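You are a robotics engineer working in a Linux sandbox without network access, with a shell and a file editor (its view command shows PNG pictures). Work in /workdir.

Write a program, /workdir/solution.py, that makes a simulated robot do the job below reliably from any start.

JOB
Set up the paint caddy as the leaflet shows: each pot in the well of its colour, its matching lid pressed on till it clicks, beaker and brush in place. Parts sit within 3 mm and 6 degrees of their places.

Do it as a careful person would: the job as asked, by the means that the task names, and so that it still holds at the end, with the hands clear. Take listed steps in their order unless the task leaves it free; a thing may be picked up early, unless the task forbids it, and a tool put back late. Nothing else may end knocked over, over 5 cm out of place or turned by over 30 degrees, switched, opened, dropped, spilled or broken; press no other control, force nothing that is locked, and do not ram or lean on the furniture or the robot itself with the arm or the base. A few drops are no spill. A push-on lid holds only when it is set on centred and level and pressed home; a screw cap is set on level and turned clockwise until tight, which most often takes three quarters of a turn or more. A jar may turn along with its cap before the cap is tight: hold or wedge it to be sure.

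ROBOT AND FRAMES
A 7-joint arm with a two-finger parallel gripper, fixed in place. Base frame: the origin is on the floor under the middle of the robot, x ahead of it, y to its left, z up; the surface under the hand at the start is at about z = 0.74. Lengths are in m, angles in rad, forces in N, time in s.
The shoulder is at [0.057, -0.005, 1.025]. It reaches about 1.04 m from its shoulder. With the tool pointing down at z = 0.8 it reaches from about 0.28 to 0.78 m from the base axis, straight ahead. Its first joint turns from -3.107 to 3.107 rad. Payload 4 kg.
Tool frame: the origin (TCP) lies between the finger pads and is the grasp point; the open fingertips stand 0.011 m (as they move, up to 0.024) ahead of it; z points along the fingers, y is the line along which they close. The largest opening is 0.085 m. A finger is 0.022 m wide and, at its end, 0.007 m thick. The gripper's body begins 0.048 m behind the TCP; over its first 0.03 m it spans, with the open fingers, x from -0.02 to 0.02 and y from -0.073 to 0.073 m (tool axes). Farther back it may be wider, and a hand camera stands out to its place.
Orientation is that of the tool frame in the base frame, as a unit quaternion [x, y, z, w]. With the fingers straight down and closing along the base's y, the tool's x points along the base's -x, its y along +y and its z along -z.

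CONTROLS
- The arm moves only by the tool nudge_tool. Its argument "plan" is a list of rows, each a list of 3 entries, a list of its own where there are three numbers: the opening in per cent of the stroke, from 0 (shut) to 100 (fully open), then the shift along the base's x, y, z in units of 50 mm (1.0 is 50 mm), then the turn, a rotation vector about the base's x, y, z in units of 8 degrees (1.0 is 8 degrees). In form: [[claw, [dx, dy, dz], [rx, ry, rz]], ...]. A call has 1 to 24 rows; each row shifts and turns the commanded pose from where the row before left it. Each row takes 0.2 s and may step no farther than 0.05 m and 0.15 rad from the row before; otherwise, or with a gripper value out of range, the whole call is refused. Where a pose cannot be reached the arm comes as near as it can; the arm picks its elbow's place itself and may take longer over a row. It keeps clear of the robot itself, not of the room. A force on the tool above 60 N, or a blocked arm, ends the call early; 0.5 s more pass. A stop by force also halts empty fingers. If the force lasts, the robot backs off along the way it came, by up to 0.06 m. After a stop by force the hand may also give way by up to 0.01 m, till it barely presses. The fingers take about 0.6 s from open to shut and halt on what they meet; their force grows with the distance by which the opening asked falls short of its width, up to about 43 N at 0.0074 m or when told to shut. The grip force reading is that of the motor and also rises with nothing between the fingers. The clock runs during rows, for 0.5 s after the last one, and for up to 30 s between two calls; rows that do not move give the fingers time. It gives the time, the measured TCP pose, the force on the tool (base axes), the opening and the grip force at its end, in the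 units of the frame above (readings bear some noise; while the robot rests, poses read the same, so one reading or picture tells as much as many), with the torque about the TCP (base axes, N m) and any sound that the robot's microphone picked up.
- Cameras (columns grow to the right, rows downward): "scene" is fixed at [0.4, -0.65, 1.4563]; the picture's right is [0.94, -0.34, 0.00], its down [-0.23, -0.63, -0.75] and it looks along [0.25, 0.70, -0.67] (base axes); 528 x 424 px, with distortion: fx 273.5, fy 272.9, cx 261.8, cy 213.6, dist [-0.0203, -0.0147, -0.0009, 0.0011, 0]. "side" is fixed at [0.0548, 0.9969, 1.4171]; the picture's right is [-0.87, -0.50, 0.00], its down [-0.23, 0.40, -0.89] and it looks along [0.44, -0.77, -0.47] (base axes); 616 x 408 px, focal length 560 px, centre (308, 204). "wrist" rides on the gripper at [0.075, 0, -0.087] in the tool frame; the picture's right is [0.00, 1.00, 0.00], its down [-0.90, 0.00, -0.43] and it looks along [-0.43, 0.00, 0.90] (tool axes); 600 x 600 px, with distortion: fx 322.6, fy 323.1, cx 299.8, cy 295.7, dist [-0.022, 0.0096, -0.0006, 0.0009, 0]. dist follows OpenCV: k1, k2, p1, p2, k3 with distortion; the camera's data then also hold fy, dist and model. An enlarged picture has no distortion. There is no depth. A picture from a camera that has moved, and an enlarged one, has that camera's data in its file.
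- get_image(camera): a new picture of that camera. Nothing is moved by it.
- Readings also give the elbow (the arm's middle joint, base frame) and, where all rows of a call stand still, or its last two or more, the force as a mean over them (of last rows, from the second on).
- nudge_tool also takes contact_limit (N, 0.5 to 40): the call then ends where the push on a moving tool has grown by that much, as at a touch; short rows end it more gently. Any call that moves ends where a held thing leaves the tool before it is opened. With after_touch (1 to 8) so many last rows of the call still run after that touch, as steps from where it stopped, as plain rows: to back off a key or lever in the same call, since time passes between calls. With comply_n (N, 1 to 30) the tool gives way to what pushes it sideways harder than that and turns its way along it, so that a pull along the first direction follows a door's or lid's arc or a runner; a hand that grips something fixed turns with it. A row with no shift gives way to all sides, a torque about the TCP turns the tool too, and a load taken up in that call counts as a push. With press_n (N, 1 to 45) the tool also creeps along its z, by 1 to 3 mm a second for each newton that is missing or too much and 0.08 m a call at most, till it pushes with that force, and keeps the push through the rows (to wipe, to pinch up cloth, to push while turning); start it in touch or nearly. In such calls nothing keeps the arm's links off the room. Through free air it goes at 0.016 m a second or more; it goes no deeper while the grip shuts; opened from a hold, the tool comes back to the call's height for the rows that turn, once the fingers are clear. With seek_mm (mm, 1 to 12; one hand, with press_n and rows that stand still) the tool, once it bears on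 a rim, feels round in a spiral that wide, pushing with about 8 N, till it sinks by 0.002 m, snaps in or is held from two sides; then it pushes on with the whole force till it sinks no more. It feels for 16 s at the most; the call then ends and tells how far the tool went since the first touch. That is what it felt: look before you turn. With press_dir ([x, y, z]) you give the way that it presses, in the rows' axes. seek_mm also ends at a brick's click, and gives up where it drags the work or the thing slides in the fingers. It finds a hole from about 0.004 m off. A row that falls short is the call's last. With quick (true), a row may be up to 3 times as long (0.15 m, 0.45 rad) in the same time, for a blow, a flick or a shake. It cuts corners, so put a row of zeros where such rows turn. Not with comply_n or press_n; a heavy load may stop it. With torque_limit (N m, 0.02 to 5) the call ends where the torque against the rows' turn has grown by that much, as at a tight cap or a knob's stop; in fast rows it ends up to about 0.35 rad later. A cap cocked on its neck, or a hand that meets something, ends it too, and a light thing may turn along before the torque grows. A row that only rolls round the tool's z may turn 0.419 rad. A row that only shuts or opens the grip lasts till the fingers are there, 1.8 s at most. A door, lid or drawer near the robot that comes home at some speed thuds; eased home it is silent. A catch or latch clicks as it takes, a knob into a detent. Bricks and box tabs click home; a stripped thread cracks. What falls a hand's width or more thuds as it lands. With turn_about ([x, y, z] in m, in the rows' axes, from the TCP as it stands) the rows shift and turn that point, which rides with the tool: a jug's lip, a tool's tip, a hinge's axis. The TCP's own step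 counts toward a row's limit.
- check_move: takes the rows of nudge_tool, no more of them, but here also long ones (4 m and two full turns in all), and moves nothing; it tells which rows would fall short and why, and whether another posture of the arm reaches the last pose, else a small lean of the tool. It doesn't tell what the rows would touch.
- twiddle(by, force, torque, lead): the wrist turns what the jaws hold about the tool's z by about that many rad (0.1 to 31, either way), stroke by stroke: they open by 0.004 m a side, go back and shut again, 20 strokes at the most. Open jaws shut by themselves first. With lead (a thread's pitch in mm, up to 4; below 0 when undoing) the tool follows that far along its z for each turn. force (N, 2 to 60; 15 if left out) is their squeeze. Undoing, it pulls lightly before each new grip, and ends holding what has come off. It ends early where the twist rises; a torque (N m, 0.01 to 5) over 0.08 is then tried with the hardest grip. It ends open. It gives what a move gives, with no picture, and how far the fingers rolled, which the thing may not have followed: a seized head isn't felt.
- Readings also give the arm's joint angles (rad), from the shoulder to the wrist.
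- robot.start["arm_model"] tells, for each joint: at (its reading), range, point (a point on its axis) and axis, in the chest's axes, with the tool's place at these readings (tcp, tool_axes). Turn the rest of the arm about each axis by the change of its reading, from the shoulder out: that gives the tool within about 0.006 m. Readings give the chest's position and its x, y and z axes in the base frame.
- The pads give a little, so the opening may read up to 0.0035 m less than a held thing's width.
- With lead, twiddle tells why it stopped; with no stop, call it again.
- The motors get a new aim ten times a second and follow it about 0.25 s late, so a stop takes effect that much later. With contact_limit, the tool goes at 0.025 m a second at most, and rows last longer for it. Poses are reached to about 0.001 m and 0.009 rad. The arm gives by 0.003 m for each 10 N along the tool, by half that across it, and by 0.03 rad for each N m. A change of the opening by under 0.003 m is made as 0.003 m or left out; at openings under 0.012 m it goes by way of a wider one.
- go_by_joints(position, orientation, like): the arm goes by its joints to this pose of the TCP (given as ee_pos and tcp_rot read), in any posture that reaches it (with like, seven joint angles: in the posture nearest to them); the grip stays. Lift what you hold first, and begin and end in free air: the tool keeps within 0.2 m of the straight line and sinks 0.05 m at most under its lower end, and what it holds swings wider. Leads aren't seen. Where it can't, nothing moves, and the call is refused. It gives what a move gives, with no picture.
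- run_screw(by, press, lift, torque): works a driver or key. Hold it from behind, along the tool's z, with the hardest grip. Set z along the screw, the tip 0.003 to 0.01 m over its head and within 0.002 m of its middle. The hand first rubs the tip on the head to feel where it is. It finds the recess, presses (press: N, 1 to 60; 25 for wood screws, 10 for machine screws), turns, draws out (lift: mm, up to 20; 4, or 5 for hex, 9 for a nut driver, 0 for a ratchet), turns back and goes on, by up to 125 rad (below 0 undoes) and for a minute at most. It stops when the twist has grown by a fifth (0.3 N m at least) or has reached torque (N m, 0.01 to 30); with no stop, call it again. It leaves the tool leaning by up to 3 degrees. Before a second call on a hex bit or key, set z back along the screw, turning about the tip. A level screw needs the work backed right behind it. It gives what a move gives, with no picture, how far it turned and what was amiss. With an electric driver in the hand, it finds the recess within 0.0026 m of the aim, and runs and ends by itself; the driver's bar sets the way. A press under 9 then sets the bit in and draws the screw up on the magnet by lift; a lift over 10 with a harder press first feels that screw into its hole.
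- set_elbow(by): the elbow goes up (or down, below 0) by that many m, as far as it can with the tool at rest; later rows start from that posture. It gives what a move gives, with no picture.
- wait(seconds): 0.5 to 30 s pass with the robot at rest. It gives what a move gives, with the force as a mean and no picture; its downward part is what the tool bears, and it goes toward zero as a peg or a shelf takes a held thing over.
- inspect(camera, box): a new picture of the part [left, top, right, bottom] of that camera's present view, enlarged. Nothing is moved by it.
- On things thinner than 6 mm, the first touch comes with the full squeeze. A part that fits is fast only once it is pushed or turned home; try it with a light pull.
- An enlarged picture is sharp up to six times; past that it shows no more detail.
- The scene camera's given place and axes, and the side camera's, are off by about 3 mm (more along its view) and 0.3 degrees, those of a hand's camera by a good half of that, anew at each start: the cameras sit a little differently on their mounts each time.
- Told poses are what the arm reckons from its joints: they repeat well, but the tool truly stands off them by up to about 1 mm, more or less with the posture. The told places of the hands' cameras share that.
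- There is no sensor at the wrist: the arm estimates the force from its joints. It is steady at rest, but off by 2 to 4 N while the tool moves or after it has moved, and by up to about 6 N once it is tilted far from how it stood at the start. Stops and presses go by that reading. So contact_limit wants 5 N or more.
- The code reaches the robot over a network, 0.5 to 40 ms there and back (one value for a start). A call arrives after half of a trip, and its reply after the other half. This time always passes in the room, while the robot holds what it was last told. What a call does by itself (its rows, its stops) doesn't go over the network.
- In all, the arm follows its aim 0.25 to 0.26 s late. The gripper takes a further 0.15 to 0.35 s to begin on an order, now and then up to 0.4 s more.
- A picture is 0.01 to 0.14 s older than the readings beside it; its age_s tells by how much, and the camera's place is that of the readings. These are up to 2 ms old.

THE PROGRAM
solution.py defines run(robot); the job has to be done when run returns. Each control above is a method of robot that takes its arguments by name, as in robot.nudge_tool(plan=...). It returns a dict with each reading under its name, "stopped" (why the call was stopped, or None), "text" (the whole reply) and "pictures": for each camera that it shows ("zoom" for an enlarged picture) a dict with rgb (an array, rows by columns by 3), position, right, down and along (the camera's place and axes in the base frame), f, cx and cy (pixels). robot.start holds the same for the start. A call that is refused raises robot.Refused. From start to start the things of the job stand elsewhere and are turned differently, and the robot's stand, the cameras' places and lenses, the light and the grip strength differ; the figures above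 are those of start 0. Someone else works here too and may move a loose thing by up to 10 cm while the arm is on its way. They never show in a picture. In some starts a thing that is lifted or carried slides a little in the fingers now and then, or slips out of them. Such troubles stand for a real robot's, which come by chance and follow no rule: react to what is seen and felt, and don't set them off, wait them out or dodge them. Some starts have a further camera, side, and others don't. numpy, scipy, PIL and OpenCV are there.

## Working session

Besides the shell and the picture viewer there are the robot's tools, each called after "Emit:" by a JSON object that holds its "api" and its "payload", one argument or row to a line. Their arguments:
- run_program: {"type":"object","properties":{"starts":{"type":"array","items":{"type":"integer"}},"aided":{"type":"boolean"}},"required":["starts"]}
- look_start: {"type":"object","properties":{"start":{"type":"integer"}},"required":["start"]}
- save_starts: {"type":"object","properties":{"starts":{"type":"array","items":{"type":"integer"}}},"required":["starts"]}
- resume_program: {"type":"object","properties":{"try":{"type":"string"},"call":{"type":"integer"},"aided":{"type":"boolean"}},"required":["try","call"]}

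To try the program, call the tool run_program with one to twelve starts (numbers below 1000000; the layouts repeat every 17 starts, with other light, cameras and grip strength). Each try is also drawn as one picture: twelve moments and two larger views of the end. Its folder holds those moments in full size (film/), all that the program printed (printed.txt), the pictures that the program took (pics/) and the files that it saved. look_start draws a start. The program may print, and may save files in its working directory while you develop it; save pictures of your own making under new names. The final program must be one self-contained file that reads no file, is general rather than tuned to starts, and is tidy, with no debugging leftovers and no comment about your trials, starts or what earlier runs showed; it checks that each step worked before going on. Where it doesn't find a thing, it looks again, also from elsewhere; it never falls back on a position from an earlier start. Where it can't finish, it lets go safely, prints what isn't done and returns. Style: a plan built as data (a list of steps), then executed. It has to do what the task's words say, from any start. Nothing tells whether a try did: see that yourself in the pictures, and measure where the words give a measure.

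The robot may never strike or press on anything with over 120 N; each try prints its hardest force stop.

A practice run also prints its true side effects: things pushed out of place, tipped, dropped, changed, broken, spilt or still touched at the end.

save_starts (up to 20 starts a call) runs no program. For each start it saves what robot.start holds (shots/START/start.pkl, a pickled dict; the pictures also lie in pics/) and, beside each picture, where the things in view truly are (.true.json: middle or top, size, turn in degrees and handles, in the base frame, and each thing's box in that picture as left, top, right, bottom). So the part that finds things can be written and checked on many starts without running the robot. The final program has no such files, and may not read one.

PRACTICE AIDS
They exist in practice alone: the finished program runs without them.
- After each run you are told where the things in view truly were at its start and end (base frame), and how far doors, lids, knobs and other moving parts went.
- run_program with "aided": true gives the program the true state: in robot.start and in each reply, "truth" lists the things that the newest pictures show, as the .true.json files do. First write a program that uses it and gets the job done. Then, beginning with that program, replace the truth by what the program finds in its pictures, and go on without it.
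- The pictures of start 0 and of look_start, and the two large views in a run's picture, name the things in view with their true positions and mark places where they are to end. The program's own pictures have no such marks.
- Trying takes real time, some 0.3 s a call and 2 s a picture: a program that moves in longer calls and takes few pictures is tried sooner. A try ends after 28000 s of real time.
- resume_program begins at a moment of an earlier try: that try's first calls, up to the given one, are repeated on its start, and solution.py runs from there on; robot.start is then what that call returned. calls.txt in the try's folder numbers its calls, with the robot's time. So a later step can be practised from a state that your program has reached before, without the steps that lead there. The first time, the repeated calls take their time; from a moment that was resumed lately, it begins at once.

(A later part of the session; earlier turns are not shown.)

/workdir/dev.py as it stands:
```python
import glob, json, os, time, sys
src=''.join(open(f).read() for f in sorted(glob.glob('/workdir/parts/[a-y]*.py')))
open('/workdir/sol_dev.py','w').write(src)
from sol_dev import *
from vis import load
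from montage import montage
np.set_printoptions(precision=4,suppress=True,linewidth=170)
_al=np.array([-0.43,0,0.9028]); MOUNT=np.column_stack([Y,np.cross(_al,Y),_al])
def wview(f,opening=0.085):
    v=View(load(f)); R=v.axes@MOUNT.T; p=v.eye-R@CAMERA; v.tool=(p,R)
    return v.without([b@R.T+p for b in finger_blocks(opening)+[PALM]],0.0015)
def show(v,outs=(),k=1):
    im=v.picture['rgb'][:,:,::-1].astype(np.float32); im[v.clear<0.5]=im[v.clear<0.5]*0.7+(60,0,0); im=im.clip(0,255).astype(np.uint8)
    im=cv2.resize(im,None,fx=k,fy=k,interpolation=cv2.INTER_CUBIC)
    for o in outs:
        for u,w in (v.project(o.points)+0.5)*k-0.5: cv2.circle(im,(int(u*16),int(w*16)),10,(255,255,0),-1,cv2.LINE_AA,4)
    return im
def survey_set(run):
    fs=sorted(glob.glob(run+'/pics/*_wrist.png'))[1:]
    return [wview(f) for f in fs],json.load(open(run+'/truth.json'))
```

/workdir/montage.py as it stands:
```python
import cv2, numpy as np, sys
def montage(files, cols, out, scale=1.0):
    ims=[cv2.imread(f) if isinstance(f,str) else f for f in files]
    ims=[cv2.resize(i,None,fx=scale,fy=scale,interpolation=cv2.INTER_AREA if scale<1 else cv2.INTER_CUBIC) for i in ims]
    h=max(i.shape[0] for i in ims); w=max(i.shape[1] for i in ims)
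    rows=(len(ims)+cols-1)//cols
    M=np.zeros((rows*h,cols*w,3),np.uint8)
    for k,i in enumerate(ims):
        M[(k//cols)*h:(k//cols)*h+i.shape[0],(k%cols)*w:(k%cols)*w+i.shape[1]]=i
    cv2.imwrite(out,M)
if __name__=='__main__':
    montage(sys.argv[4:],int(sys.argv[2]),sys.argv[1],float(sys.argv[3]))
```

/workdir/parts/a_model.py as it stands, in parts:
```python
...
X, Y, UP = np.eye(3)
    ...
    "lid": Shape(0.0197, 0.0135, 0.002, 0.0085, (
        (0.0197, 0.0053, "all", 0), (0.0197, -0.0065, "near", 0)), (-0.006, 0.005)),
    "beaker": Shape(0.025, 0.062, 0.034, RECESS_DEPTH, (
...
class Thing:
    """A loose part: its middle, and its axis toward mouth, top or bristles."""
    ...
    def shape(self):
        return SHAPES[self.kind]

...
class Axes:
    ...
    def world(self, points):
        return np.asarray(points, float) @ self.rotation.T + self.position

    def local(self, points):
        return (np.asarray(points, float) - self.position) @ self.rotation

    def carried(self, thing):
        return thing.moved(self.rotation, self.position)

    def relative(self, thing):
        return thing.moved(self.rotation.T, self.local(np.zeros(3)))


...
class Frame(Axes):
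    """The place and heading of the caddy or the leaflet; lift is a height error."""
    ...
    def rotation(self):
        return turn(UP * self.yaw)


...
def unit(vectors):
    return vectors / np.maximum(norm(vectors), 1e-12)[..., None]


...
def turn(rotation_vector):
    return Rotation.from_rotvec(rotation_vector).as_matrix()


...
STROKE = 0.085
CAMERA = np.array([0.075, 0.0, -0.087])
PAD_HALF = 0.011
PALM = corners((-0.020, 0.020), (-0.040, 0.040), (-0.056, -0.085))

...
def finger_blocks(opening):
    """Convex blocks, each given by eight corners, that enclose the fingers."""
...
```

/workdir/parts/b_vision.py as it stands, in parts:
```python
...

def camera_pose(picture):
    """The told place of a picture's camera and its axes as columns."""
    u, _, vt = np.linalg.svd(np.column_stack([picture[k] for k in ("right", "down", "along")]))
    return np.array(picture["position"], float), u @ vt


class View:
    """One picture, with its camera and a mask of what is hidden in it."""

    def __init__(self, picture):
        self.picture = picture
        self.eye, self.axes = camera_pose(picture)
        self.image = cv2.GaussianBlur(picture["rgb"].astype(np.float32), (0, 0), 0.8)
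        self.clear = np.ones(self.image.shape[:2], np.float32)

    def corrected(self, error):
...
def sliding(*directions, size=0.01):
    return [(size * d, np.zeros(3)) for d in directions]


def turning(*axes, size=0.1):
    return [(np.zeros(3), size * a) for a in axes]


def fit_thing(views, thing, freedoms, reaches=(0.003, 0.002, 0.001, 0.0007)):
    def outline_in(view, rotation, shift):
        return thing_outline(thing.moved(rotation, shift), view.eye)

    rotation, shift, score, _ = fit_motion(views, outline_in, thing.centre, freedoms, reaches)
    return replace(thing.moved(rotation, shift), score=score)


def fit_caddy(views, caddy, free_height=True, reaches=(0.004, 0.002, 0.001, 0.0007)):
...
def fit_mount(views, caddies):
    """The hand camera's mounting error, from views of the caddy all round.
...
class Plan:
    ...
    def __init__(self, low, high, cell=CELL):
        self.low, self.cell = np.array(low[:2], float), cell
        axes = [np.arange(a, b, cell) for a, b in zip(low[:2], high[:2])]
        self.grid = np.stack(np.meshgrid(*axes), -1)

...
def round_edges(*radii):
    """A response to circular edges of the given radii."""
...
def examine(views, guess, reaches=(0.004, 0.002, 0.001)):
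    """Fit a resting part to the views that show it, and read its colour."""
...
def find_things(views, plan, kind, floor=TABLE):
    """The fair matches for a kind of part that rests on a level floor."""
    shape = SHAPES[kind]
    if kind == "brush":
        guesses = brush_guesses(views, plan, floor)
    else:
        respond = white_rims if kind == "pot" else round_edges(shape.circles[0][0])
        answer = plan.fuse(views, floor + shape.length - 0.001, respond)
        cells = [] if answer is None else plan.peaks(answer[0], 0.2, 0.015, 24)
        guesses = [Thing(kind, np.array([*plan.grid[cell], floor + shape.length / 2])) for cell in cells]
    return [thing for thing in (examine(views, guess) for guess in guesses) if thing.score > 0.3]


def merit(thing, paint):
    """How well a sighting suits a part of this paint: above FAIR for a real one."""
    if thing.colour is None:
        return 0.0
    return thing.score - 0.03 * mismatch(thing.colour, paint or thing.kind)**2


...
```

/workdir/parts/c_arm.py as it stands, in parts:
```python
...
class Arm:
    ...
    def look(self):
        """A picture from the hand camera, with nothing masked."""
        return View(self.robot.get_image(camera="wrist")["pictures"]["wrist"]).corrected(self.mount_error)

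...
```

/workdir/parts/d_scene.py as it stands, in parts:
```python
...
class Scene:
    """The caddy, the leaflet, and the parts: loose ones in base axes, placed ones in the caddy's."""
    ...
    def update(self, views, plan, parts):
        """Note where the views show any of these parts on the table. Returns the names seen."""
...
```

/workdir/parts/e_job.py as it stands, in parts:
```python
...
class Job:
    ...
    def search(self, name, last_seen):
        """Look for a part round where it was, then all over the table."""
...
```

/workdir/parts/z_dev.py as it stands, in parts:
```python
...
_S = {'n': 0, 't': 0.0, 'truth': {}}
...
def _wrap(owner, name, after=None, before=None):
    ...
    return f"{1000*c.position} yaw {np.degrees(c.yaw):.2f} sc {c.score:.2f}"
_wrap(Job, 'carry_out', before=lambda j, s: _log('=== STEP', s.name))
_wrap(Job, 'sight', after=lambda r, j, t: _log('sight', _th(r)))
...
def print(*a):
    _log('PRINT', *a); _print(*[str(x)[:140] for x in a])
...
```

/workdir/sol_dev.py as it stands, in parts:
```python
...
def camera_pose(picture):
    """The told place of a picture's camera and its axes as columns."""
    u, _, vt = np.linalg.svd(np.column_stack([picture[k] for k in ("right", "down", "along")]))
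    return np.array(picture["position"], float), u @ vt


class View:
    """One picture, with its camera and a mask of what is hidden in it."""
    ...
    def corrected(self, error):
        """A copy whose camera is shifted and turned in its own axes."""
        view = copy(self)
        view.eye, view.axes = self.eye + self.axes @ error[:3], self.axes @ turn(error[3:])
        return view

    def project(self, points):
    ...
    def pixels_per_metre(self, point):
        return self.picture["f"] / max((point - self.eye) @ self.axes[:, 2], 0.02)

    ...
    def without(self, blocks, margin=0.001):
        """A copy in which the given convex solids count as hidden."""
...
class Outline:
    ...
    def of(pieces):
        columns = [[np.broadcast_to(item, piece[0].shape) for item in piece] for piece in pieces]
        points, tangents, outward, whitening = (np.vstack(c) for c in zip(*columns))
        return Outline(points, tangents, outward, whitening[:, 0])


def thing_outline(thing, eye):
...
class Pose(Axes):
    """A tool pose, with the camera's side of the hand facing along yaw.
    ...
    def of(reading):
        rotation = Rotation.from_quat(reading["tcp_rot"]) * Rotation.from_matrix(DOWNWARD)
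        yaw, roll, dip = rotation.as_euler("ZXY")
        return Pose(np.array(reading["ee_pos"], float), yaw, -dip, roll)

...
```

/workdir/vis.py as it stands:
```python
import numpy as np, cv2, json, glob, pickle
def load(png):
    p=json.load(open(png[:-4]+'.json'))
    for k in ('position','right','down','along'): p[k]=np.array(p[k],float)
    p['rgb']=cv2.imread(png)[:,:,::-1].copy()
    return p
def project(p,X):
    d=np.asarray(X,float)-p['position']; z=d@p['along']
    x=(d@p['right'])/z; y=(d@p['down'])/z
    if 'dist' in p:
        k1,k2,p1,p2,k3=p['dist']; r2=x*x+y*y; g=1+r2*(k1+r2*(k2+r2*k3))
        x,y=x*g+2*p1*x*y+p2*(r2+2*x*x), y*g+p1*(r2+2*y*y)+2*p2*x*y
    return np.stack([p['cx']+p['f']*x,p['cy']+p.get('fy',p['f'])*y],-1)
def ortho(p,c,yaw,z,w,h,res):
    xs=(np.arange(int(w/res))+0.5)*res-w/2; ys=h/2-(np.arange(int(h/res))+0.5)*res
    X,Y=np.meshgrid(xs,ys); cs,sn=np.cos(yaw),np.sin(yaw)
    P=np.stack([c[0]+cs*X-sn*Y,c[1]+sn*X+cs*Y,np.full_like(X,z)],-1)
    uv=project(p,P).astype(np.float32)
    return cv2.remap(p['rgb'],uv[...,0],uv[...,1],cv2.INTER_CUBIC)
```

```bash
cd /workdir; L=runs/008_start0/log.txt; grep -E "held|lower|check|press" $L | sed -e 's/^\[ *\([0-9]*\) *[0-9.]*\]/\1/' -e 's/merit.*//' | awk '{ if ($2=="held0" && seen[$3 $4]++) next; print}' | tr -s ' ' | cut -c1-90
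cat > t9.py <<'E'
from dev import *
import re
def parse(run):
    """yield (n, pose-less picture path, prior thing in tool axes, fitted)"""
    L=open(run+'/log.txt').read().split('\n'); mount=None; out=[]
    vec=lambda s:np.array([float(x) for x in s.split()])
    for i,l in enumerate(L):
        m=re.search(r'\] survey \[(.*?)\]',l)
        if m: mount=vec(m.group(1))/1000
        m=re.match(r'\[ *(\d+).*\] (held0|held ) (\w+)? ?(pot|lid|beaker|brush) c \[(.*?)\] ax \[(.*?)\]',l)
        if m: out.append((int(m.group(1)),m.group(2),Thing(m.group(4),vec(m.group(5))/1000,unit(vec(m.group(6))),m.group(3) or '')))
    return mount,out
def toolview(run,n,mount):
    """a view in tool axes"""
    p0=load(run+'/pics/000_wrist.png'); e,A=camera_pose(p0)
    import pickle
    v=View(load(f'{run}/pics/{n:03d}_wrist.png'))
    m=re.search(r'ee_pos: \[(.*?)\]',open(run+'/start.txt').read()) if False else None
    return v
E
head -5 runs/008_start0/calls.txt | cut -c1-200; cat runs/008_start0/pics/029_wrist.json
```

```text
29 held0 turmeric pot c [-4.7 -0. 24.1] ax [ 27. 0. -50.5] sc 0.84 
29 held turmeric pot c [-5.2 -0.3 23.9] ax [ 26.4 0. -50.8] sc 0.73 
31 held turmeric pot c [-2.9 -0.3 20.2] ax [ 27. 0. -50.5] sc 0.70 
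33 held turmeric pot c [-3. -0.4 20. ] ax [ 26.8 -0. -50.6] sc 0.70 
37 lower short 4.7
40 check True turmeric pot (array([-0.1, 0.3, 0. ]), 0.87)
49 held0 paprika pot c [-1.2 0. 20.9] ax [ 0.2 -0. -57.3] sc 0.89 
49 held paprika pot c [-1. -0.5 20.4] ax [ 0.6 0.1 -57.3] sc 0.80 
51 held paprika pot c [-1.4 -0.3 20.5] ax [ 0.6 0.1 -57.3] sc 0.82 
55 lower short 0.4
58 check True paprika pot (array([-0. , -0.7, 0. ]), 0.84)
67 held0 cinnamon pot c [-0.4 0. 21.1] ax [ -0.1 -0. -57.3] sc 0.90 
67 held cinnamon pot c [-0.4 -0.2 20.9] ax [ 0.4 -0.1 -57.3] sc 0.78 
69 held cinnamon pot c [-0.4 -0.5 20.9] ax [ 0.4 -0.1 -57.3] sc 0.81 
73 lower short 0.3
76 check True cinnamon pot (array([0.8, 0. , 0. ]), 0.73)
85 held0 spinach pot c [ 0.9 0. 20.9] ax [ -0. -0. -57.3] sc 0.86 
85 held spinach pot c [-0.1 0.7 21. ] ax [ 0.5 -0. -57.3] sc 0.77 
87 held spinach pot c [ 0. 0.6 21.1] ax [ 0.5 -0. -57.3] sc 0.85 
91 lower short -0.1
94 check True spinach pot (array([-0.6, -0.8, -0. ]), 0.8)
103 held0 beetroot pot c [ 0.4 0. 21. ] ax [ -0.1 -0. -57.3] sc 0.89 
103 held beetroot pot c [ 0.5 -0.6 20.6] ax [ 0.3 0.1 -57.3] sc 0.75 
105 held beetroot pot c [ 0.1 -0.4 20.4] ax [ 0.4 0.1 -57.3] sc 0.78 
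109 lower short 0.2
112 check True beetroot pot (array([ 0.2, -0. , 0. ]), 0.75)
121 held0 charcoal pot c [-1.1 -0. 22.5] ax [ 6.9 0. -56.9] sc 0.83 
121 held charcoal pot c [-0.9 -0.5 22.8] ax [ 7.1 0.2 -56.8] sc 0.74 
123 held charcoal pot c [-0.7 -0.4 22.9] ax [ 7.4 0.2 -56.8] sc 0.78 
127 lower short 0.0
130 check True charcoal pot (array([-0.1, -0.5, 0. ]), 0.77)
139 held0 turmeric lid c [-0.1 0. 17.5] ax [ 0. 0. -57.3] sc 0.74 
139 held turmeric lid c [-5.4 -0.3 21.7] ax [ 0.3 -0. -57.3] sc 0.57 
141 held turmeric lid c [-0.3 -0.5 16.7] ax [ 1.2 -0. -57.3] sc 0.67 
143 held turmeric lid c [-0.8 -0.2 16.8] ax [ 1.7 -0. -57.3] sc 0.67 
147 lower short 1.8
150 press True
153 check True turmeric lid (array([ 0.1, 0.5, -0. ]), 0.77)
162 held0 paprika lid c [ 0.4 0. 17.3] ax [ 0.1 -0. -57.3] sc 0.75 
162 held paprika lid c [-0.6 0.5 17.1] ax [ 0.8 0. -57.3] sc 0.56 
164 held paprika lid c [-0.7 0.7 17.2] ax [ 1.2 -0. -57.3] sc 0.65 
168 lower short 1.6
172 press True
175 check True paprika lid (array([ 0.6, -0.6, 0. ]), 0.65)
198 held0 cinnamon lid c [-1. 0. 17.5] ax [ 0.1 -0. -57.3] sc 0.56 
198 held cinnamon lid c [ 0.9 -0.4 16.6] ax [ 1. -0. -57.3] sc 0.64 
200 held cinnamon lid c [ 0.6 -0.7 17.4] ax [ 0.9 -0.1 -57.3] sc 0.74 
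204 lower short 1.8
209 press True
212 check True cinnamon lid (array([-0.1, 1. , 0. ]), 0.52)
221 held0 spinach lid c [-0. -0. 18.1] ax [ 0.1 -0. -57.3] sc 0.70 
221 held spinach lid c [ 0.5 -0.7 17.9] ax [ 1. -0. -57.3] sc 0.65 
223 held spinach lid c [ 0.7 -0.7 18.3] ax [ 1.1 -0.1 -57.3] sc 0.73 
227 lower short 1.2
231 press True
234 check True spinach lid (array([-0.1, -0.6, 0. ]), 0.6)
243 held0 beetroot lid c [-1.2 0. 20.7] ax [ 13.8 -0. -55.6] sc 0.52 
243 held beetroot lid c [ 1.2 -0.8 19.3] ax [ 15.9 0. -55. ] sc 0.72 
245 held beetroot lid c [ 1.7 -0.8 19. ] ax [ 17. 0. -54.7] sc 0.72 
249 lower short 3.4
254 press True
257 check True beetroot lid (array([ 0.1, -0.7, 0. ]), 0.47)
266 held0 charcoal lid c [ 0.1 0. 17. ] ax [ 0. 0. -57.3] sc 0.75 
266 held charcoal lid c [ 1.2 -0.5 15.6] ax [ 0.7 0. -57.3] sc 0.67 
268 held charcoal lid c [ 1.1 -0.4 16.4] ax [ 0.8 0. -57.3] sc 0.74 
272 lower short 1.3
277 press True
280 check True charcoal lid (array([ 0.2, -0.1, -0. ]), 0.65)
289 held0 beaker c [-1.2 0. 24.9] ax [ 7.1 -0. -56.9] sc 0.95 
289 held beaker c [-1.1 -0.3 25. ] ax [ 6.8 -0. -56.9] sc 0.81 
291 held beaker c [-0.8 -0.4 25.1] ax [ 6.7 -0. -56.9] sc 0.81 
295 lower short 0.1
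298 check True beaker (array([0.4, 0.3, 0. ]), 0.9)
311 held0 brush c [-0.5 -0. 18.8] ax [57.3 -0. -0.1] sc 0.88 
311 held brush c [-1. 0.1 17.2] ax [57.3 0.1 -0.8] sc 0.61 
313 held brush c [-0.8 -0.1 17.4] ax [57.3 -0.1 -1.3] sc 0.65 
317 lower short 0.1
320 check True brush (array([0.5, 0.1, 0. ]), 0.84)
1 1.3 s nudge_tool
2 9.3 s go_by_joints
3 9.3 s get_image
4 11.8 s nudge_tool
5 11.8 s get_imagecat: runs/008_start0/pics/029_wrist.json: No such file or directory
```

```bash
cd /workdir; ls runs/008_start0/pics | tr '\n' ' ' | cut -c1-900; ls runs/008_start0/pics | wc -l; du -sh runs/008_start0; df -h . | tail -1; awk '/STEP cinnamon lid/,/held0/' runs/008_start0/log.txt | sed 's/ q \[[^]]*\]//' | cut -c1-150
```

```text
000_scene.json 000_scene.png 000_side.json 000_side.png 000_wrist.json 000_wrist.png 004_wrist.json 004_wrist.png 006_wrist.json 006_wrist.png 009_wrist.json 009_wrist.png 011_wrist.json 011_wrist.png 014_wrist.json 014_wrist.png 016_wrist.json 016_wrist.png 020_wrist.json 020_wrist.png 023_wrist.json 023_wrist.png 025_wrist.json 025_wrist.png 028_wrist.json 028_wrist.png 030_wrist.json 030_wrist.png 036_wrist.json 036_wrist.png 039_wrist.json 039_wrist.png 041_wrist.json 041_wrist.png 049_wrist.json 049_wrist.png 051_wrist.json 051_wrist.png 054_wrist.json 054_wrist.png 060_wrist.json 060_wrist.png 062_wrist.json 062_wrist.png 070_wrist.json 070_wrist.png 073_wrist.json 073_wrist.png 075_wrist.json 075_wrist.png 081_wrist.json 081_wrist.png 083_wrist.json 083_wrist.png 091_wrist.json 091_wrist.png 094_wrist.json 094_wrist.png 096_wrist.json 096_wrist.png 102_wrist.json 102_wrist.png 104
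182
45M	runs/008_start0
/dev/vda        252G  1.7G   80G   2% /
[175  216.9] === STEP cinnamon lid
[175  216.9] best_grip [458.  -38.3 764.6] tw 0 pi 0.0 ro 0.0 reach 150 strain 6.6
[176  219.7]   nudge 7  p [457.8 -38.2 849.4] F [-0.4  1.3  2.5] w 53.2 g 0  
[177  219.7] sight cinnamon lid c [456.8 -38.5 746.8] ax [ 0.   0.  57.3] sc 0.60 merit 0.54
[178  220.8]   nudge 2  p [457.3 -39.6 790.2] F [-0.4  0.7  0.8] w 53.2 g 0  
[179  220.8] sight None
[179  220.8] SEARCH cinnamon lid [ 0.5 -0.   0.7]
[180  222.1]   nudge 2  p [456.4 -38.9 832. ] F [-0.7  0.7  1.3] w 53.2 g 0  
[181  223.6]   nudge 5  p [412.3 -34.3 949.4] F [-1.6  0.6  1.3] w 53.2 g 0  
[182  223.6] best_grip [456.5 -36.6 764.6] tw 0 pi 0.0 ro 0.0 reach 149 strain 6.6
[183  226.6]   nudge 4  p [457.3 -36.8 848.3] F [0.7 1.  0.6] w 53.2 g 0  
[184  226.6] sight cinnamon lid c [455.2 -39.  746.8] ax [ 0.   0.  57.3] sc 0.58 merit 0.50
[185  227.8]   nudge 2  p [454.3 -39.  790.7] F [-0.9  0.3  0.3] w 53.2 g 0  
[186  227.8] sight None
[186  227.8] SEARCH cinnamon lid [ 0.5 -0.   0.7]
[187  229.1]   nudge 2  p [455.  -38.7 832.3] F [-0.2  0.8  0.5] w 53.2 g 0  
[188  230.6]   nudge 5  p [411.1 -33.3 949.2] F [ 0.1  1.5 -0.1] w 53.2 g 0  
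[189  230.6] best_grip [457.5 -39.  764.6] tw 0 pi 0.0 ro 0.0 reach 150 strain 6.6
[190  233.7]   nudge 4  p [456.9 -39.5 848.8] F [-0.6 -0.2  1.1] w 53.2 g 0  
[191  233.7] sight cinnamon lid c [456.5 -39.1 746.8] ax [ 0.   0.  57.3] sc 0.58 merit 0.51
[192  234.9]   nudge 2  p [456.8 -38.7 790.8] F [-1.4 -0.3  1.5] w 53.2 g 0  
[193  234.9] sight cinnamon lid c [456.8 -37.9 746.8] ax [ 0.   0.  57.3] sc 0.56 merit 0.45
[193  234.9] grip [456.8 -37.9 764.6] tw -0 pi 0.0 ro 0.0 reach 149
[194  236.9]   nudge 6 G p [457.7 -37.3 763.9] F [-0.7  0.   1.3] w 53.2 g 0  
[195  238.5]   nudge 1  p [457.8 -37.3 764.3] F [-0.8  0.1  1.5] w 39.6 g 42  
[196  239.7]   nudge 3  p [457.2 -37.4 845.3] F [-0.2  1.4  1.1] w 39.6 g 42  
[197  242.0]   nudge 9  p [680.3  82.2 854.8] F [-1.3  0.5  1.1] w 39.6 g 41  
[198  242.0] held0 cinnamon lid c [-1.   0.  17.5] ax [  0.1  -0.  -57.3] sc 0.56 merit 0.45
```

```bash
cd /workdir; python3 - <<'E'
s=open('parts/z_dev.py').read()
s=s.replace("_wrap(Job, 'carry_out',","""import pickle as _pickle
def _dump(r, arm):
    j = _S.get('job')
    with open('looks.pkl', 'ab') as f:
        d = lambda t: None if t is None else dict(vars(t))
        fr = lambda c: None if c is None else (c.x, c.y, c.yaw, c.lift)
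        _pickle.dump(dict(n=_S['n'], eye=r.eye, axes=r.axes, pose=(arm.pose.position, arm.pose.yaw, arm.pose.pitch, arm.pose.roll), width=arm.width, step=_S.get('step'),
            caller=[f.name for f in _tb.extract_stack() if f.name in ('sight', 'line_up', 'place', 'pick', 'search', 'survey', 'review')],
            held=d(j.held), caddy=fr(j.scene.caddy), sheet=fr(j.scene.sheet), loose={k: d(t) for k, t in j.scene.loose.items()}, placed={k: d(t) for k, t in j.scene.placed.items()}), f)
_wrap(Arm, 'look', after=_dump)
_wrap(Job, 'survey', before=lambda j: _S.update(job=j))
_wrap(Job, 'carry_out', before=lambda j, s: _S.update(step=s.name))
_wrap(Job, 'carry_out',""")
open('parts/z_dev.py','w').write(s)
E
cat > replay.py <<'E'
from dev import *
import re, pickle
vec=lambda s:np.array([float(x) for x in s.split()])
class Rec: pass
def old_replay(run,start):
    st=pickle.load(open(f'shots/{start}/start.pkl','rb')); P0=Pose.of(st); e,A=camera_pose(st['pictures']['wrist'])
    me,mA=P0.local(e),P0.rotation.T@A
    log=open(run+'/log.txt').read(); mount=vec(re.search(r'\] survey \[(.*?)\]',log).group(1))/1000
    ns=[int(l.split()[0]) for l in open(run+'/calls.txt') if 'get_image' in l]
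    out={}
    for n,f in zip(ns,sorted(glob.glob(run+'/pics/*_wrist.png'))[1:]):
        r=Rec(); r.n=n; r.file=f; v=View(load(f)); R=v.axes@mA.T
        r.pose=Pose.of({'ee_pos':v.eye-R@me,'tcp_rot':Rotation.from_matrix(R).as_quat()}); r.view=v.corrected(mount)
        r.width=float(re.findall(r'\[ *%d [^\n]* w ([0-9.]+)'%(n-1),log)[0])/1000
        r.held=r.seen=None
        for m in re.finditer(r'\[ *%d +[0-9.]+\] (held0|sight) (?:(\w+) )?(pot|lid|beaker|brush) c \[(.*?)\] ax \[(.*?)\]'%n,log):
            t=Thing(m.group(3),vec(m.group(4))/1000,unit(vec(m.group(5))),m.group(2) or '')
            setattr(r,'held' if m.group(1)=='held0' else 'seen',t)
        out[n]=r
    return out
def replay(run,want=lambda d:True):
    f=open(run+'/looks.pkl','rb'); out={}
    for png in sorted(glob.glob(run+'/pics/*_wrist.png'))[1:]:
        try: d=pickle.load(f)
        except EOFError: break
        if not want(d): continue
        r=Rec(); r.__dict__.update(d); r.file=png; r.view=View(load(png)); r.view.eye,r.view.axes=d['eye'],d['axes']; r.pose=Pose(*d['pose'])
        T=lambda t:None if t is None else Thing(**t)
        r.held=T(d['held']); r.scene=Scene(); r.scene.caddy=d['caddy'] and Frame(*d['caddy']); r.scene.sheet=d['sheet'] and Frame(*d['sheet'])
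        r.scene.loose={k:T(t) for k,t in d['loose'].items()}; r.scene.placed={k:T(t) for k,t in d['placed'].items()}
        out[r.n]=r
    return out
def masked(r): return r.view.without([r.pose.world(b) for b in finger_blocks(r.width)+[PALM]],0.0015)
def crop(v,things,centre,half=0.032,size=300):
    h=int(half*v.pixels_per_metre(centre)); u=v.project(centre).astype(int); k=max(1,int(np.ceil(size/(2*h))))
    im=show(v,[thing_outline(t,v.eye) for t in things],k); im=cv2.copyMakeBorder(im,h*k,h*k,h*k,h*k,0)
    return cv2.resize(im[u[1]*k:(u[1]+2*h)*k,u[0]*k:(u[0]+2*h)*k],(size,size),interpolation=cv2.INTER_AREA)
E
cat > t9.py <<'E'
from replay import *
R=old_replay('runs/008_start0',0); ims=[]
for n in (29,31,139,141,162,164,198,200,243,245,266,268):
    r=R[n]; first=R[n] if R.get(n-2) is None or R[n-2].held is None else R[n-2]
    t=r.pose.carried(first.held); ims.append(crop(r.view,[t],t.centre,size=370))
montage(ims,4,'v/a.png')
E
python3 t9.py
```

```text
(no output)
```

View /workdir/v/a.png

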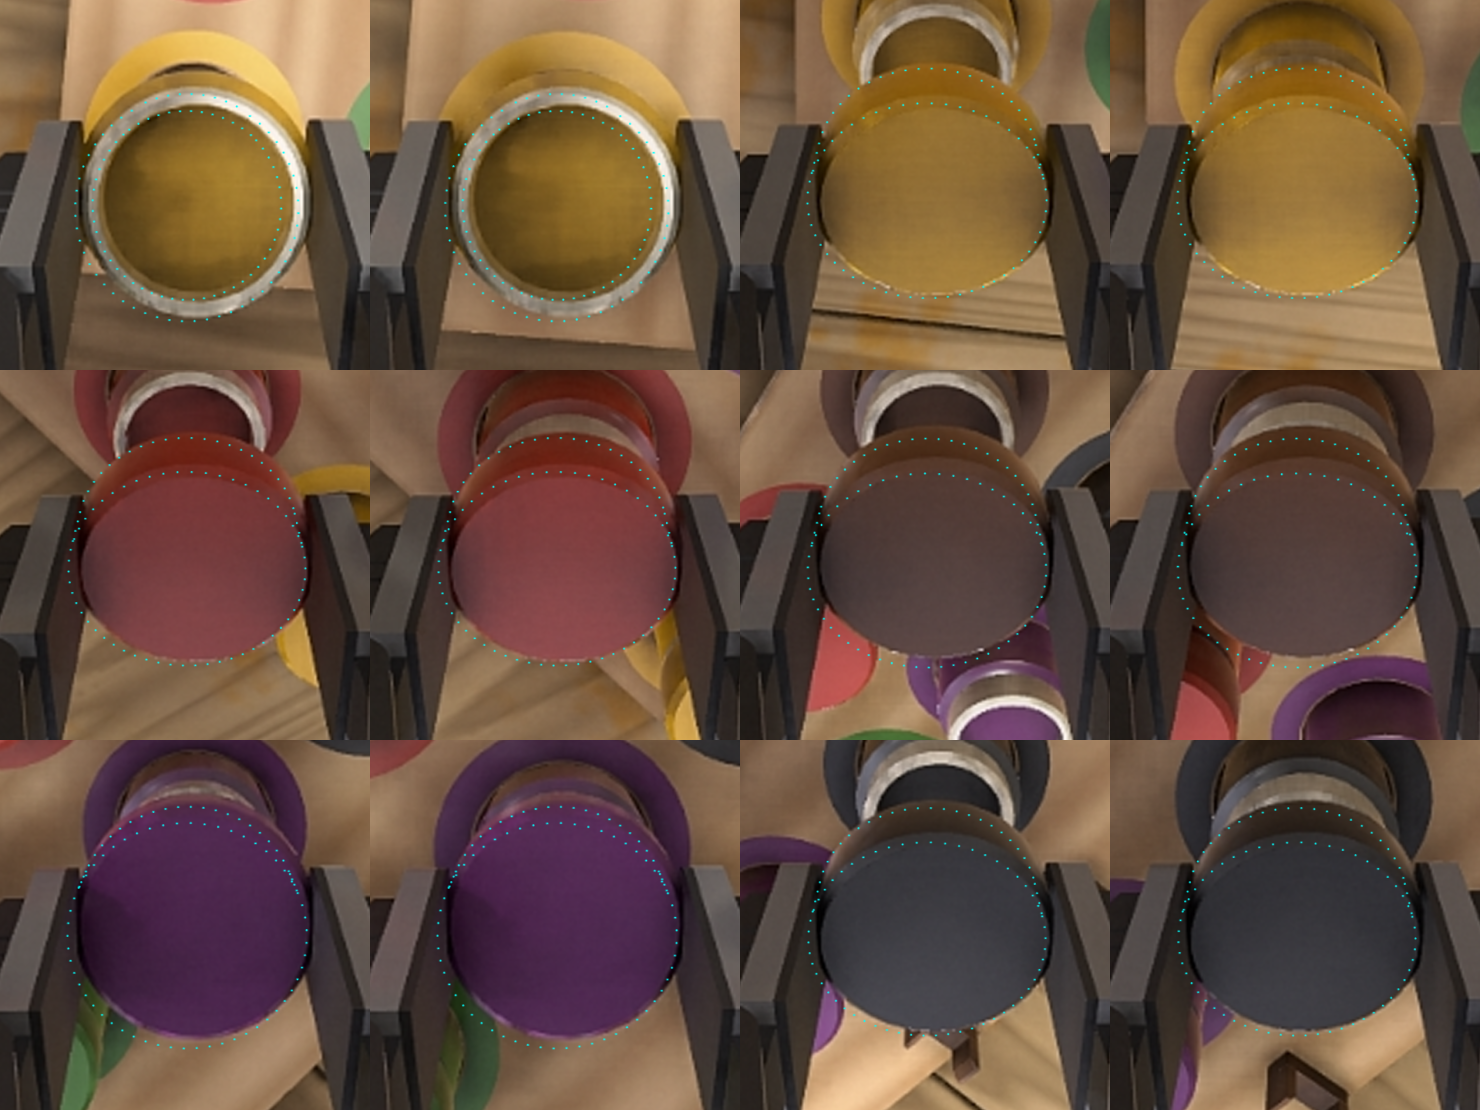

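```bash
cd /workdir; cat > t10.py <<'E'
from replay import *
R=old_replay('runs/008_start0',0); log=open('runs/008_start0/log.txt').read()
for n in (22,29,31,49,139,141,162,164,198,200,243,245,266,268):
    p=vec(re.findall(r'\[ *%d [^\n]* p \[(.*?)\]'%(n-1),log)[0])
    print(n,(1000*R[n].pose.position-p)@R[n].pose.rotation)
st=pickle.load(open('shots/0/start.pkl','rb')); print(st['ee_pos'],st['tcp_rot'],{k:v for k,v in st['pictures']['wrist'].items() if k!='rgb'})
print(open('runs/008_start0/pics/000_wrist.json').read())
E
python3 t10.py | tr -s ' \n' ' '
```

```text
22 [-1.7575 -1.8215 -0.3785] 29 [-1.6479 -1.9425 -0.6223] 31 [-1.2884 -1.5942 -0.2955] 49 [-1.3808 -1.7382 -0.2126] 139 [-1.6452 -1.6616 -0.0364] 141 [-1.7524 -1.79 0.1025] 162 [-2.0621 -0.7271 -0.3741] 164 [-2.2552 -0.4559 -0.0515] 198 [-1.0726 -1.8127 -0.1637] 200 [-1.0918 -2.046 0.1026] 243 [-1.2689 -2.0773 -0.0197] 245 [-0.9485 -2.0248 -0.0826] 266 [-0.8755 -1.769 -0.5256] 268 [-0.9182 -1.7672 0.0597] [0.4523, 0.0828, 1.0862] [0.0, 1.0, 0.0, 0.0] {'position': array([0.3764, 0.0836, 1.1737]), 'right': array([-0.0017, 1. , -0.0002]), 'down': array([0.903 , 0.0017, 0.4295]), 'along': array([ 0.4295, 0.0006, -0.903 ]), 'f': 322.6, 'cx': 299.8, 'cy': 295.7, 'fy': 323.1, 'dist': array([-0.022 , 0.0096, -0.0006, 0.0009, 0. ]), 'model': 'radial', 'age_s': 0.031} {"position": [0.3764, 0.0836, 1.1737], "right": [-0.0017, 1.0, -0.0002], "down": [0.903, 0.0017, 0.4295], "along": [0.4295, 0.0006, -0.903], "f": 322.6, "cx": 299.8, "cy": 295.7, "fy": 323.1, "dist": [-0.022, 0.0096, -0.0006, 0.0009, 0], "model": "radial", "age_s": 0.031} 
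```

```bash
cd /workdir; cat > t10.py <<'E'
from replay import *
for s in range(12):
    run=f'runs/007_start{s}'; txt=open(run+'/printed.txt').read()
    P=[Pose.of({'ee_pos':eval(a),'tcp_rot':eval(b)}) for a,b in re.findall(r'ee_pos[=:] ?(\[.*?\])\s+tcp_rot[=:] ?(\[.*?\])',txt)]
    st=pickle.load(open(f'shots/{s}/start.pkl','rb'))
    P=[Pose.of(st)]+P[:6]+P[7:]
    C=[camera_pose(load(f)) for f in sorted(glob.glob(run+'/pics/*_wrist.png'))]
    assert len(P)==len(C),(len(P),len(C))
    def res(x,useB):
        out=[]
        for p,(e,A) in zip(P,C):
            B=x[6:9]*useB[0]; Br=turn(x[9:]*useB[1])
            out+=[p.world(CAMERA+x[:3])+B-e, 0.2*Rotation.from_matrix(Br@p.rotation@turn(x[3:6])@MOUNT@A.T).as_rotvec()]
        return np.concatenate(out+[1e-4*x[6:]])
    o=[]
    for useB in ((0,0),(1,1)):
        r=least_squares(res,np.zeros(12),args=(useB,)); E=r.fun[:-6].reshape(-1,2,3)*1000
        o.append(f'rms pos {np.sqrt((E[:,0]**2).mean()):.2f} rot {5*np.sqrt((E[:,1]**2).mean()):.2f}')
    print(s,o,'mount',np.round(1000*r.x[:6],1),'base',np.round(1000*r.x[6:],1))
E
python3 t10.py
```

```text
0 ['rms pos 0.54 rot 0.91', 'rms pos 0.14 rot 0.72'] mount [ 0.1 -0.  -0.2 -0.4 -0.4  1.5] base [-0.8  0.6  0.4 -0.4  0.9  3.3]
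1 ['rms pos 0.81 rot 0.66', 'rms pos 0.14 rot 0.61'] mount [-0.  -0.   0.1 -0.1 -0.4  0.7] base [ 0.5  1.4  0.7  0.3 -0.2  1. ]
2 ['rms pos 0.84 rot 0.83', 'rms pos 0.16 rot 0.81'] mount [-0.   0.1  0.1  0.6 -0.8 -1.2] base [ 0.2  1.5  0.7  0.1  0.3 -0.3]
3 ['rms pos 0.85 rot 0.80', 'rms pos 0.15 rot 0.73'] mount [ 0.1  0.  -0.6 -0.1 -0.6  1.4] base [ 1.4 -0.8 -0.  -0.7 -0.   0.8]
4 ['rms pos 0.76 rot 0.98', 'rms pos 0.16 rot 0.66'] mount [-0.1 -0.  -0.1 -0.4 -0.3  0.9] base [ 1.3 -0.5  0.5 -0.7 -1.2  0.9]
5 ['rms pos 0.78 rot 0.75', 'rms pos 0.15 rot 0.70'] mount [ 0.3  0.  -0.8 -0.7 -0.6  1.5] base [-1.5  0.1 -0.2 -0.4 -0.3  1.1]
6 ['rms pos 0.73 rot 1.12', 'rms pos 0.12 rot 0.95'] mount [ 0.1  0.1 -0.4 -1.  -0.4  3.3] base [ 1.  -1.   0.  -0.8 -0.9  2.1]
7 ['rms pos 0.67 rot 0.81', 'rms pos 0.15 rot 0.73'] mount [ 0.3 -0.1 -0.6  0.1 -0.7 -0.6] base [ 0.5  1.2 -0.1  0.3 -0.6  0.7]
8 ['rms pos 0.85 rot 1.62', 'rms pos 0.14 rot 0.71'] mount [-0.   0.   0.1 -0.5 -0.3  1.8] base [ 1.5 -0.7  0.6 -1.   2.7  1. ]
9 ['rms pos 0.61 rot 0.87', 'rms pos 0.13 rot 0.73'] mount [ 0.1 -0.  -0.5 -0.5 -0.4  0.8] base [ 1.  -0.6 -0.   0.2  0.9  0.4]
10 ['rms pos 0.82 rot 1.37', 'rms pos 0.15 rot 0.70'] mount [ 0.2  0.  -0.4  0.  -0.3  0.6] base [ 0.5  1.5  0.  -0.7  2.2  0. ]
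11 ['rms pos 0.59 rot 0.75', 'rms pos 0.15 rot 0.72'] mount [-0.   0.  -0.1 -0.4 -0.4  1.3] base [ 1.  -0.4  0.4  0.2 -0.4  0.1]
```

```bash
cd /workdir
python3 - <<'E'
s=open('parts/a_model.py').read()
s=s.replace("""        (0.0197, 0.0053, "all", 0), (0.0197, -0.0065, "near", 0)), (-0.006, 0.005)),""","""        (0.0185, 0.0067, "near", 0), (0.0197, 0.0053, "far", 0),
        (0.0197, -0.0067, "near", 0)), (-0.006, 0.005)),""")
s=s.replace("CAMERA = np.array([0.075, 0.0, -0.087])\n","CAMERA = np.array([0.075, 0.0, -0.087])\nCAMERA_AXES = turn(-0.4445 * Y) @ turn(np.pi / 2 * UP)\n")
open('parts/a_model.py','w').write(s)
s=open('parts/b_vision.py').read()
old=s[s.index("def camera_pose(picture):"):s.index("class View:")]
s=s.replace(old,'')
s=s.replace('''    def __init__(self, picture):
        self.picture = picture
        self.eye, self.axes = camera_pose(picture)
''','''    def __init__(self, picture, tool):
        self.picture = picture
        self.eye, self.axes = tool.world(CAMERA), tool.rotation @ CAMERA_AXES
''').replace('"""One picture, with its camera and a mask of what is hidden in it."""','"""One picture from the hand camera, with a mask of what is hidden in it."""')
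s=s.replace("round_edges(shape.circles[0][0])","round_edges(shape.radius - 0.001)")
open('parts/b_vision.py','w').write(s)
s=open('parts/c_arm.py').read()
s=s.replace('''        return View(self.robot.get_image(camera="wrist")["pictures"]["wrist"]).corrected(self.mount_error)''','''        picture = self.robot.get_image(camera="wrist")["pictures"]["wrist"]
        return View(picture, self.pose).corrected(self.mount_error)''')
open('parts/c_arm.py','w').write(s)
s=open('dev.py').read()
s=s.replace("def wview(","""def camera_pose(picture):
    u, _, vt = np.linalg.svd(np.column_stack([picture[k] for k in ("right", "down", "along")]))
    return np.array(picture["position"], float), u @ vt
def told_view(p):
    v=View(p,Pose(np.zeros(3),0.0)); v.eye,v.axes=camera_pose(p); return v
def wview(""").replace("v=View(load(f))","v=told_view(load(f))")
open('dev.py','w').write(s)
s=open('replay.py').read()
s=s.replace("r.view=View(load(png));","r.view=told_view(load(png));")
old=s[s.index("def old_replay"):s.index("def replay(")]
new='''def old_replay(run):
    log=open(run+'/log.txt').read()
    ns=[int(l.split()[0]) for l in open(run+'/calls.txt') if 'get_image' in l]
    out={}
    for n,f in zip(ns,sorted(glob.glob(run+'/pics/*_wrist.png'))[1:]):
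        r=Rec(); r.n=n; r.file=f; p=load(f); R=turn(np.array([0.4,-0.9,-3.3])/1000)@camera_pose(p)[1]@CAMERA_AXES.T
        r.pose=Pose.of({'ee_pos':vec(re.findall(r'\\[ *%d [^\\n]* p \\[(.*?)\\]'%(n-1),log)[0])/1000,'tcp_rot':Rotation.from_matrix(R).as_quat()}); r.view=View(p,r.pose)
        r.width=float(re.findall(r'\\[ *%d [^\\n]* w ([0-9.]+)'%(n-1),log)[0])/1000
        r.held=r.seen=None
        for m in re.finditer(r'\\[ *%d +[0-9.]+\\] (held0|sight) (?:(\\w+) )?(pot|lid|beaker|brush) c \\[(.*?)\\] ax \\[(.*?)\\]'%n,log):
            t=Thing(m.group(3),vec(m.group(4))/1000,unit(vec(m.group(5))),m.group(2) or '')
            setattr(r,'held' if m.group(1)=='held0' else 'seen',t)
        out[n]=r
    return out
'''
s=s.replace(old,new); open('replay.py','w').write(s)
E
cat > t9.py <<'E'
from replay import *
print(np.round(CAMERA_AXES.T,3))
R=old_replay('runs/008_start0'); ims=[]
ns=sorted(R); V=[masked(R[n]) for n in ns[6:9]]
cs=[fit_caddy([v],Frame(.655,.029,0.07)) for v in V]; e,bad=fit_mount(V,cs); print(1000*e,bad,fit_caddy([v.corrected(e) for v in V],cs[0]))
for r in R.values(): r.view=r.view.corrected(e)
for n,r in R.items():
    if r.seen is not None and r.seen.kind=='lid':
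        f=examine([masked(r)],r.seen); print('sight',n,f.name,np.round(1000*f.centre[:2],1),round(float(f.score),2),round(float(merit(f,f.paint)),2))
        if 'cinn' in f.name and len(ims)<2 or 'beet' in f.name: ims.append(crop(masked(r),[f],f.centre,size=370))
for n,r in R.items():
    if r.held is None: continue
    first=r
    while R.get(first.n-2) is not None and R[first.n-2].held is not None: first=R[first.n-2]
    x,y,z=r.pose.rotation.T; t=r.pose.carried(first.held); v=r.view.without([r.pose.world(PALM)])
    a=fit_thing([v],t,sliding(x,size=0.001)+sliding(y,z,size=0.0003)+turning(y,size=0.005),(0.0015,0.001,0.0007,0.0007))
    b=fit_thing([v],a,sliding(x,z,size=0.005)+sliding(y,size=0.001)+turning(y,size=0.05),(0.001,0.0007,0.0007))
    h=[r.pose.relative(q) for q in (a,b)]
    print(n,t.name,np.round(1000*first.held.centre,1),*[f'| {np.round(1000*(q.centre-first.held.centre),1)} {np.degrees(np.cross(first.held.axis,q.axis)[1]):.1f} {q.score:.2f}' for q in h])
    if n in (31,139,141,164,200,245,268,313): ims.append(crop(r.view,[a],t.centre,size=370,half=0.032 if n<300 else 0.09))
montage(ims,4,'v/a.png')
E
python3 t9.py | tr -s ' '
```

```text
[[ 0. 1. 0. ]
 [-0.903 0. -0.43 ]
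 [-0.43 0. 0.903]]
[-0.2941 -0.0431 -2.37 0.3189 2.1102 0.6377] 0.29737856811693664 Frame(x=np.float64(0.6550035967583673), y=np.float64(0.029689871763518314), yaw=np.float64(0.07813567018264926), lift=np.float64(-1.3780297251519968e-05), score=np.float32(0.97298276))
sight 132 turmeric lid [ 634.3 -346.8] 0.94 0.92
sight 134 turmeric lid [ 634.4 -347. ] 0.94 0.82
sight 155 paprika lid [ 613.2 -162.7] 0.89 0.82
sight 157 paprika lid [ 612.8 -163. ] 0.89 0.79
sight 177 cinnamon lid [458.1 -38.9] 0.72 0.66
sight 184 cinnamon lid [458.1 -38.7] 0.79 0.72
sight 191 cinnamon lid [458. -39.] 0.69 0.62
sight 193 cinnamon lid [457.9 -39.1] 0.69 0.57
sight 214 spinach lid [ 714.5 -181.3] 0.91 0.89
sight 216 spinach lid [ 714.5 -181. ] 0.87 0.78
sight 236 beetroot lid [ 751.3 -288.7] 0.86 0.84
sight 238 beetroot lid [ 751.3 -288.7] 0.92 0.87
sight 259 charcoal lid [ 495.2 -384. ] 0.78 0.76
sight 261 charcoal lid [ 495.2 -384. ] 0.8 0.77
29 turmeric pot [-4.7 -0. 24.1] | [0.4 0.1 0.1] 0.0 0.57 | [0.4 0.6 0.7] 1.3 0.70
31 turmeric pot [-4.7 -0. 24.1] | [ 0.3 -0. 0.1] 0.0 0.58 | [0.2 0.1 1. ] 1.2 0.69
33 turmeric pot [-4.7 -0. 24.1] | [ 0.2 -0.1 0.2] 0.0 0.56 | [-0.1 0. 1. ] 0.5 0.64
49 paprika pot [-1.2 0. 20.9] | [ 0.6 0.3 -0.1] -0.3 0.82 | [ 0.7 0.3 -0.3] -0.5 0.80
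51 paprika pot [-1.2 0. 20.9] | [ 0.7 0.3 -0.1] -0.2 0.84 | [ 0.9 0.3 -0.5] -0.5 0.82
67 cinnamon pot [-0.4 0. 21.1] | [ 0.7 0.3 -0. ] -0.2 0.78 | [ 0.7 0.3 -0.1] -0.5 0.78
69 cinnamon pot [-0.4 0. 21.1] | [ 0.7 0.2 -0.1] -0.3 0.82 | [ 0.8 0.3 -0.2] -0.5 0.82
85 spinach pot [ 0.9 0. 20.9] | [ 0.1 0.3 -0. ] -0.3 0.77 | [ 0.1 0.3 -0.1] -0.5 0.77
87 spinach pot [ 0.9 0. 20.9] | [ 0.1 0.3 -0. ] -0.3 0.86 | [ 0.1 0.3 -0.1] -0.5 0.85
103 beetroot pot [ 0.4 0. 21. ] | [-0.1 0.3 -0. ] -0.2 0.76 | [-0.1 0.3 -0.1] -0.5 0.75
105 beetroot pot [ 0.4 0. 21. ] | [-0.1 0.3 -0.1] -0.3 0.79 | [-0.1 0.3 -0.2] -0.5 0.78
121 charcoal pot [-1.1 -0. 22.5] | [0.4 0.3 0.1] -0.2 0.75 | [0.3 0.3 0.2] -0.3 0.74
123 charcoal pot [-1.1 -0. 22.5] | [0.4 0.3 0.1] -0.3 0.79 | [0.3 0.3 0.1] -0.5 0.79
139 turmeric lid [-0.1 0. 17.5] | [ 0.1 0.3 -0. ] -0.0 0.64 | [ 0.4 0.3 -0.7] -0.4 0.67
141 turmeric lid [-0.1 0. 17.5] | [ 0.1 0.3 -0.1] -0.1 0.63 | [ 0.4 0.3 -0.8] -0.4 0.70
143 turmeric lid [-0.1 0. 17.5] | [ 0.1 0.3 -0.2] -0.2 0.65 | [ 0.3 0.3 -0.7] -0.5 0.68
162 paprika lid [ 0.4 0. 17.3] | [0.2 0.2 0. ] 0.1 0.69 | [ 0.2 0.3 -0. ] 0.3 0.68
164 paprika lid [ 0.4 0. 17.3] | [ 0.2 0.2 -0. ] -0.0 0.73 | [ 0.3 0.3 -0.3] -0.1 0.76
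198 cinnamon lid [-1. 0. 17.5] | [1.5 0.3 0. ] -0.0 0.65 | [ 1.8 0.4 -0.6] -0.1 0.71
200 cinnamon lid [-1. 0. 17.5] | [ 1.5 0.3 -0. ] -0.0 0.76 | [ 1.8 0.4 -0.5] 0.4 0.76
221 spinach lid [-0. -0. 18.1] | [ 0.8 0.3 -0.1] -0.0 0.69 | [ 1. 0.3 -0.3] 0.2 0.69
223 spinach lid [-0. -0. 18.1] | [0.7 0.3 0. ] -0.0 0.75 | [ 0.8 0.4 -0.2] 0.2 0.75
243 beetroot lid [-1.2 0. 20.7] | [ 1.6 0.1 -0.1] -0.0 0.52 | [ 2.4 0.3 -1.2] -1.0 0.65
245 beetroot lid [-1.2 0. 20.7] | [0.6 0.2 0.2] 0.0 0.43 | [-0.4 0.3 1.2] 1.6 0.50
266 charcoal lid [ 0.1 0. 17. ] | [ 0.6 0.3 -0.2] -0.1 0.60 | [ 1.2 0.3 -1.1] 0.3 0.69
268 charcoal lid [ 0.1 0. 17. ] | [ 0.6 0.4 -0.2] -0.1 0.70 | [ 1. 0.4 -0.9] 0.2 0.75
289 beaker [-1.2 0. 24.9] | [1.1 0.3 0.1] 0.2 0.82 | [1.1 0.3 0.1] 0.3 0.81
291 beaker [-1.2 0. 24.9] | [1.1 0.3 0.1] 0.2 0.82 | [1.1 0.3 0.2] 0.3 0.82
311 brush [-0.5 -0. 18.8] | [-0.4 0.1 0. ] 0.0 0.67 | [-1.3 0.1 1.4] -0.7 0.65
313 brush [-0.5 -0. 18.8] | [-0.4 0.2 0.1] 0.2 0.64 | [ 0.5 0.3 -1.2] 1.1 0.64
```

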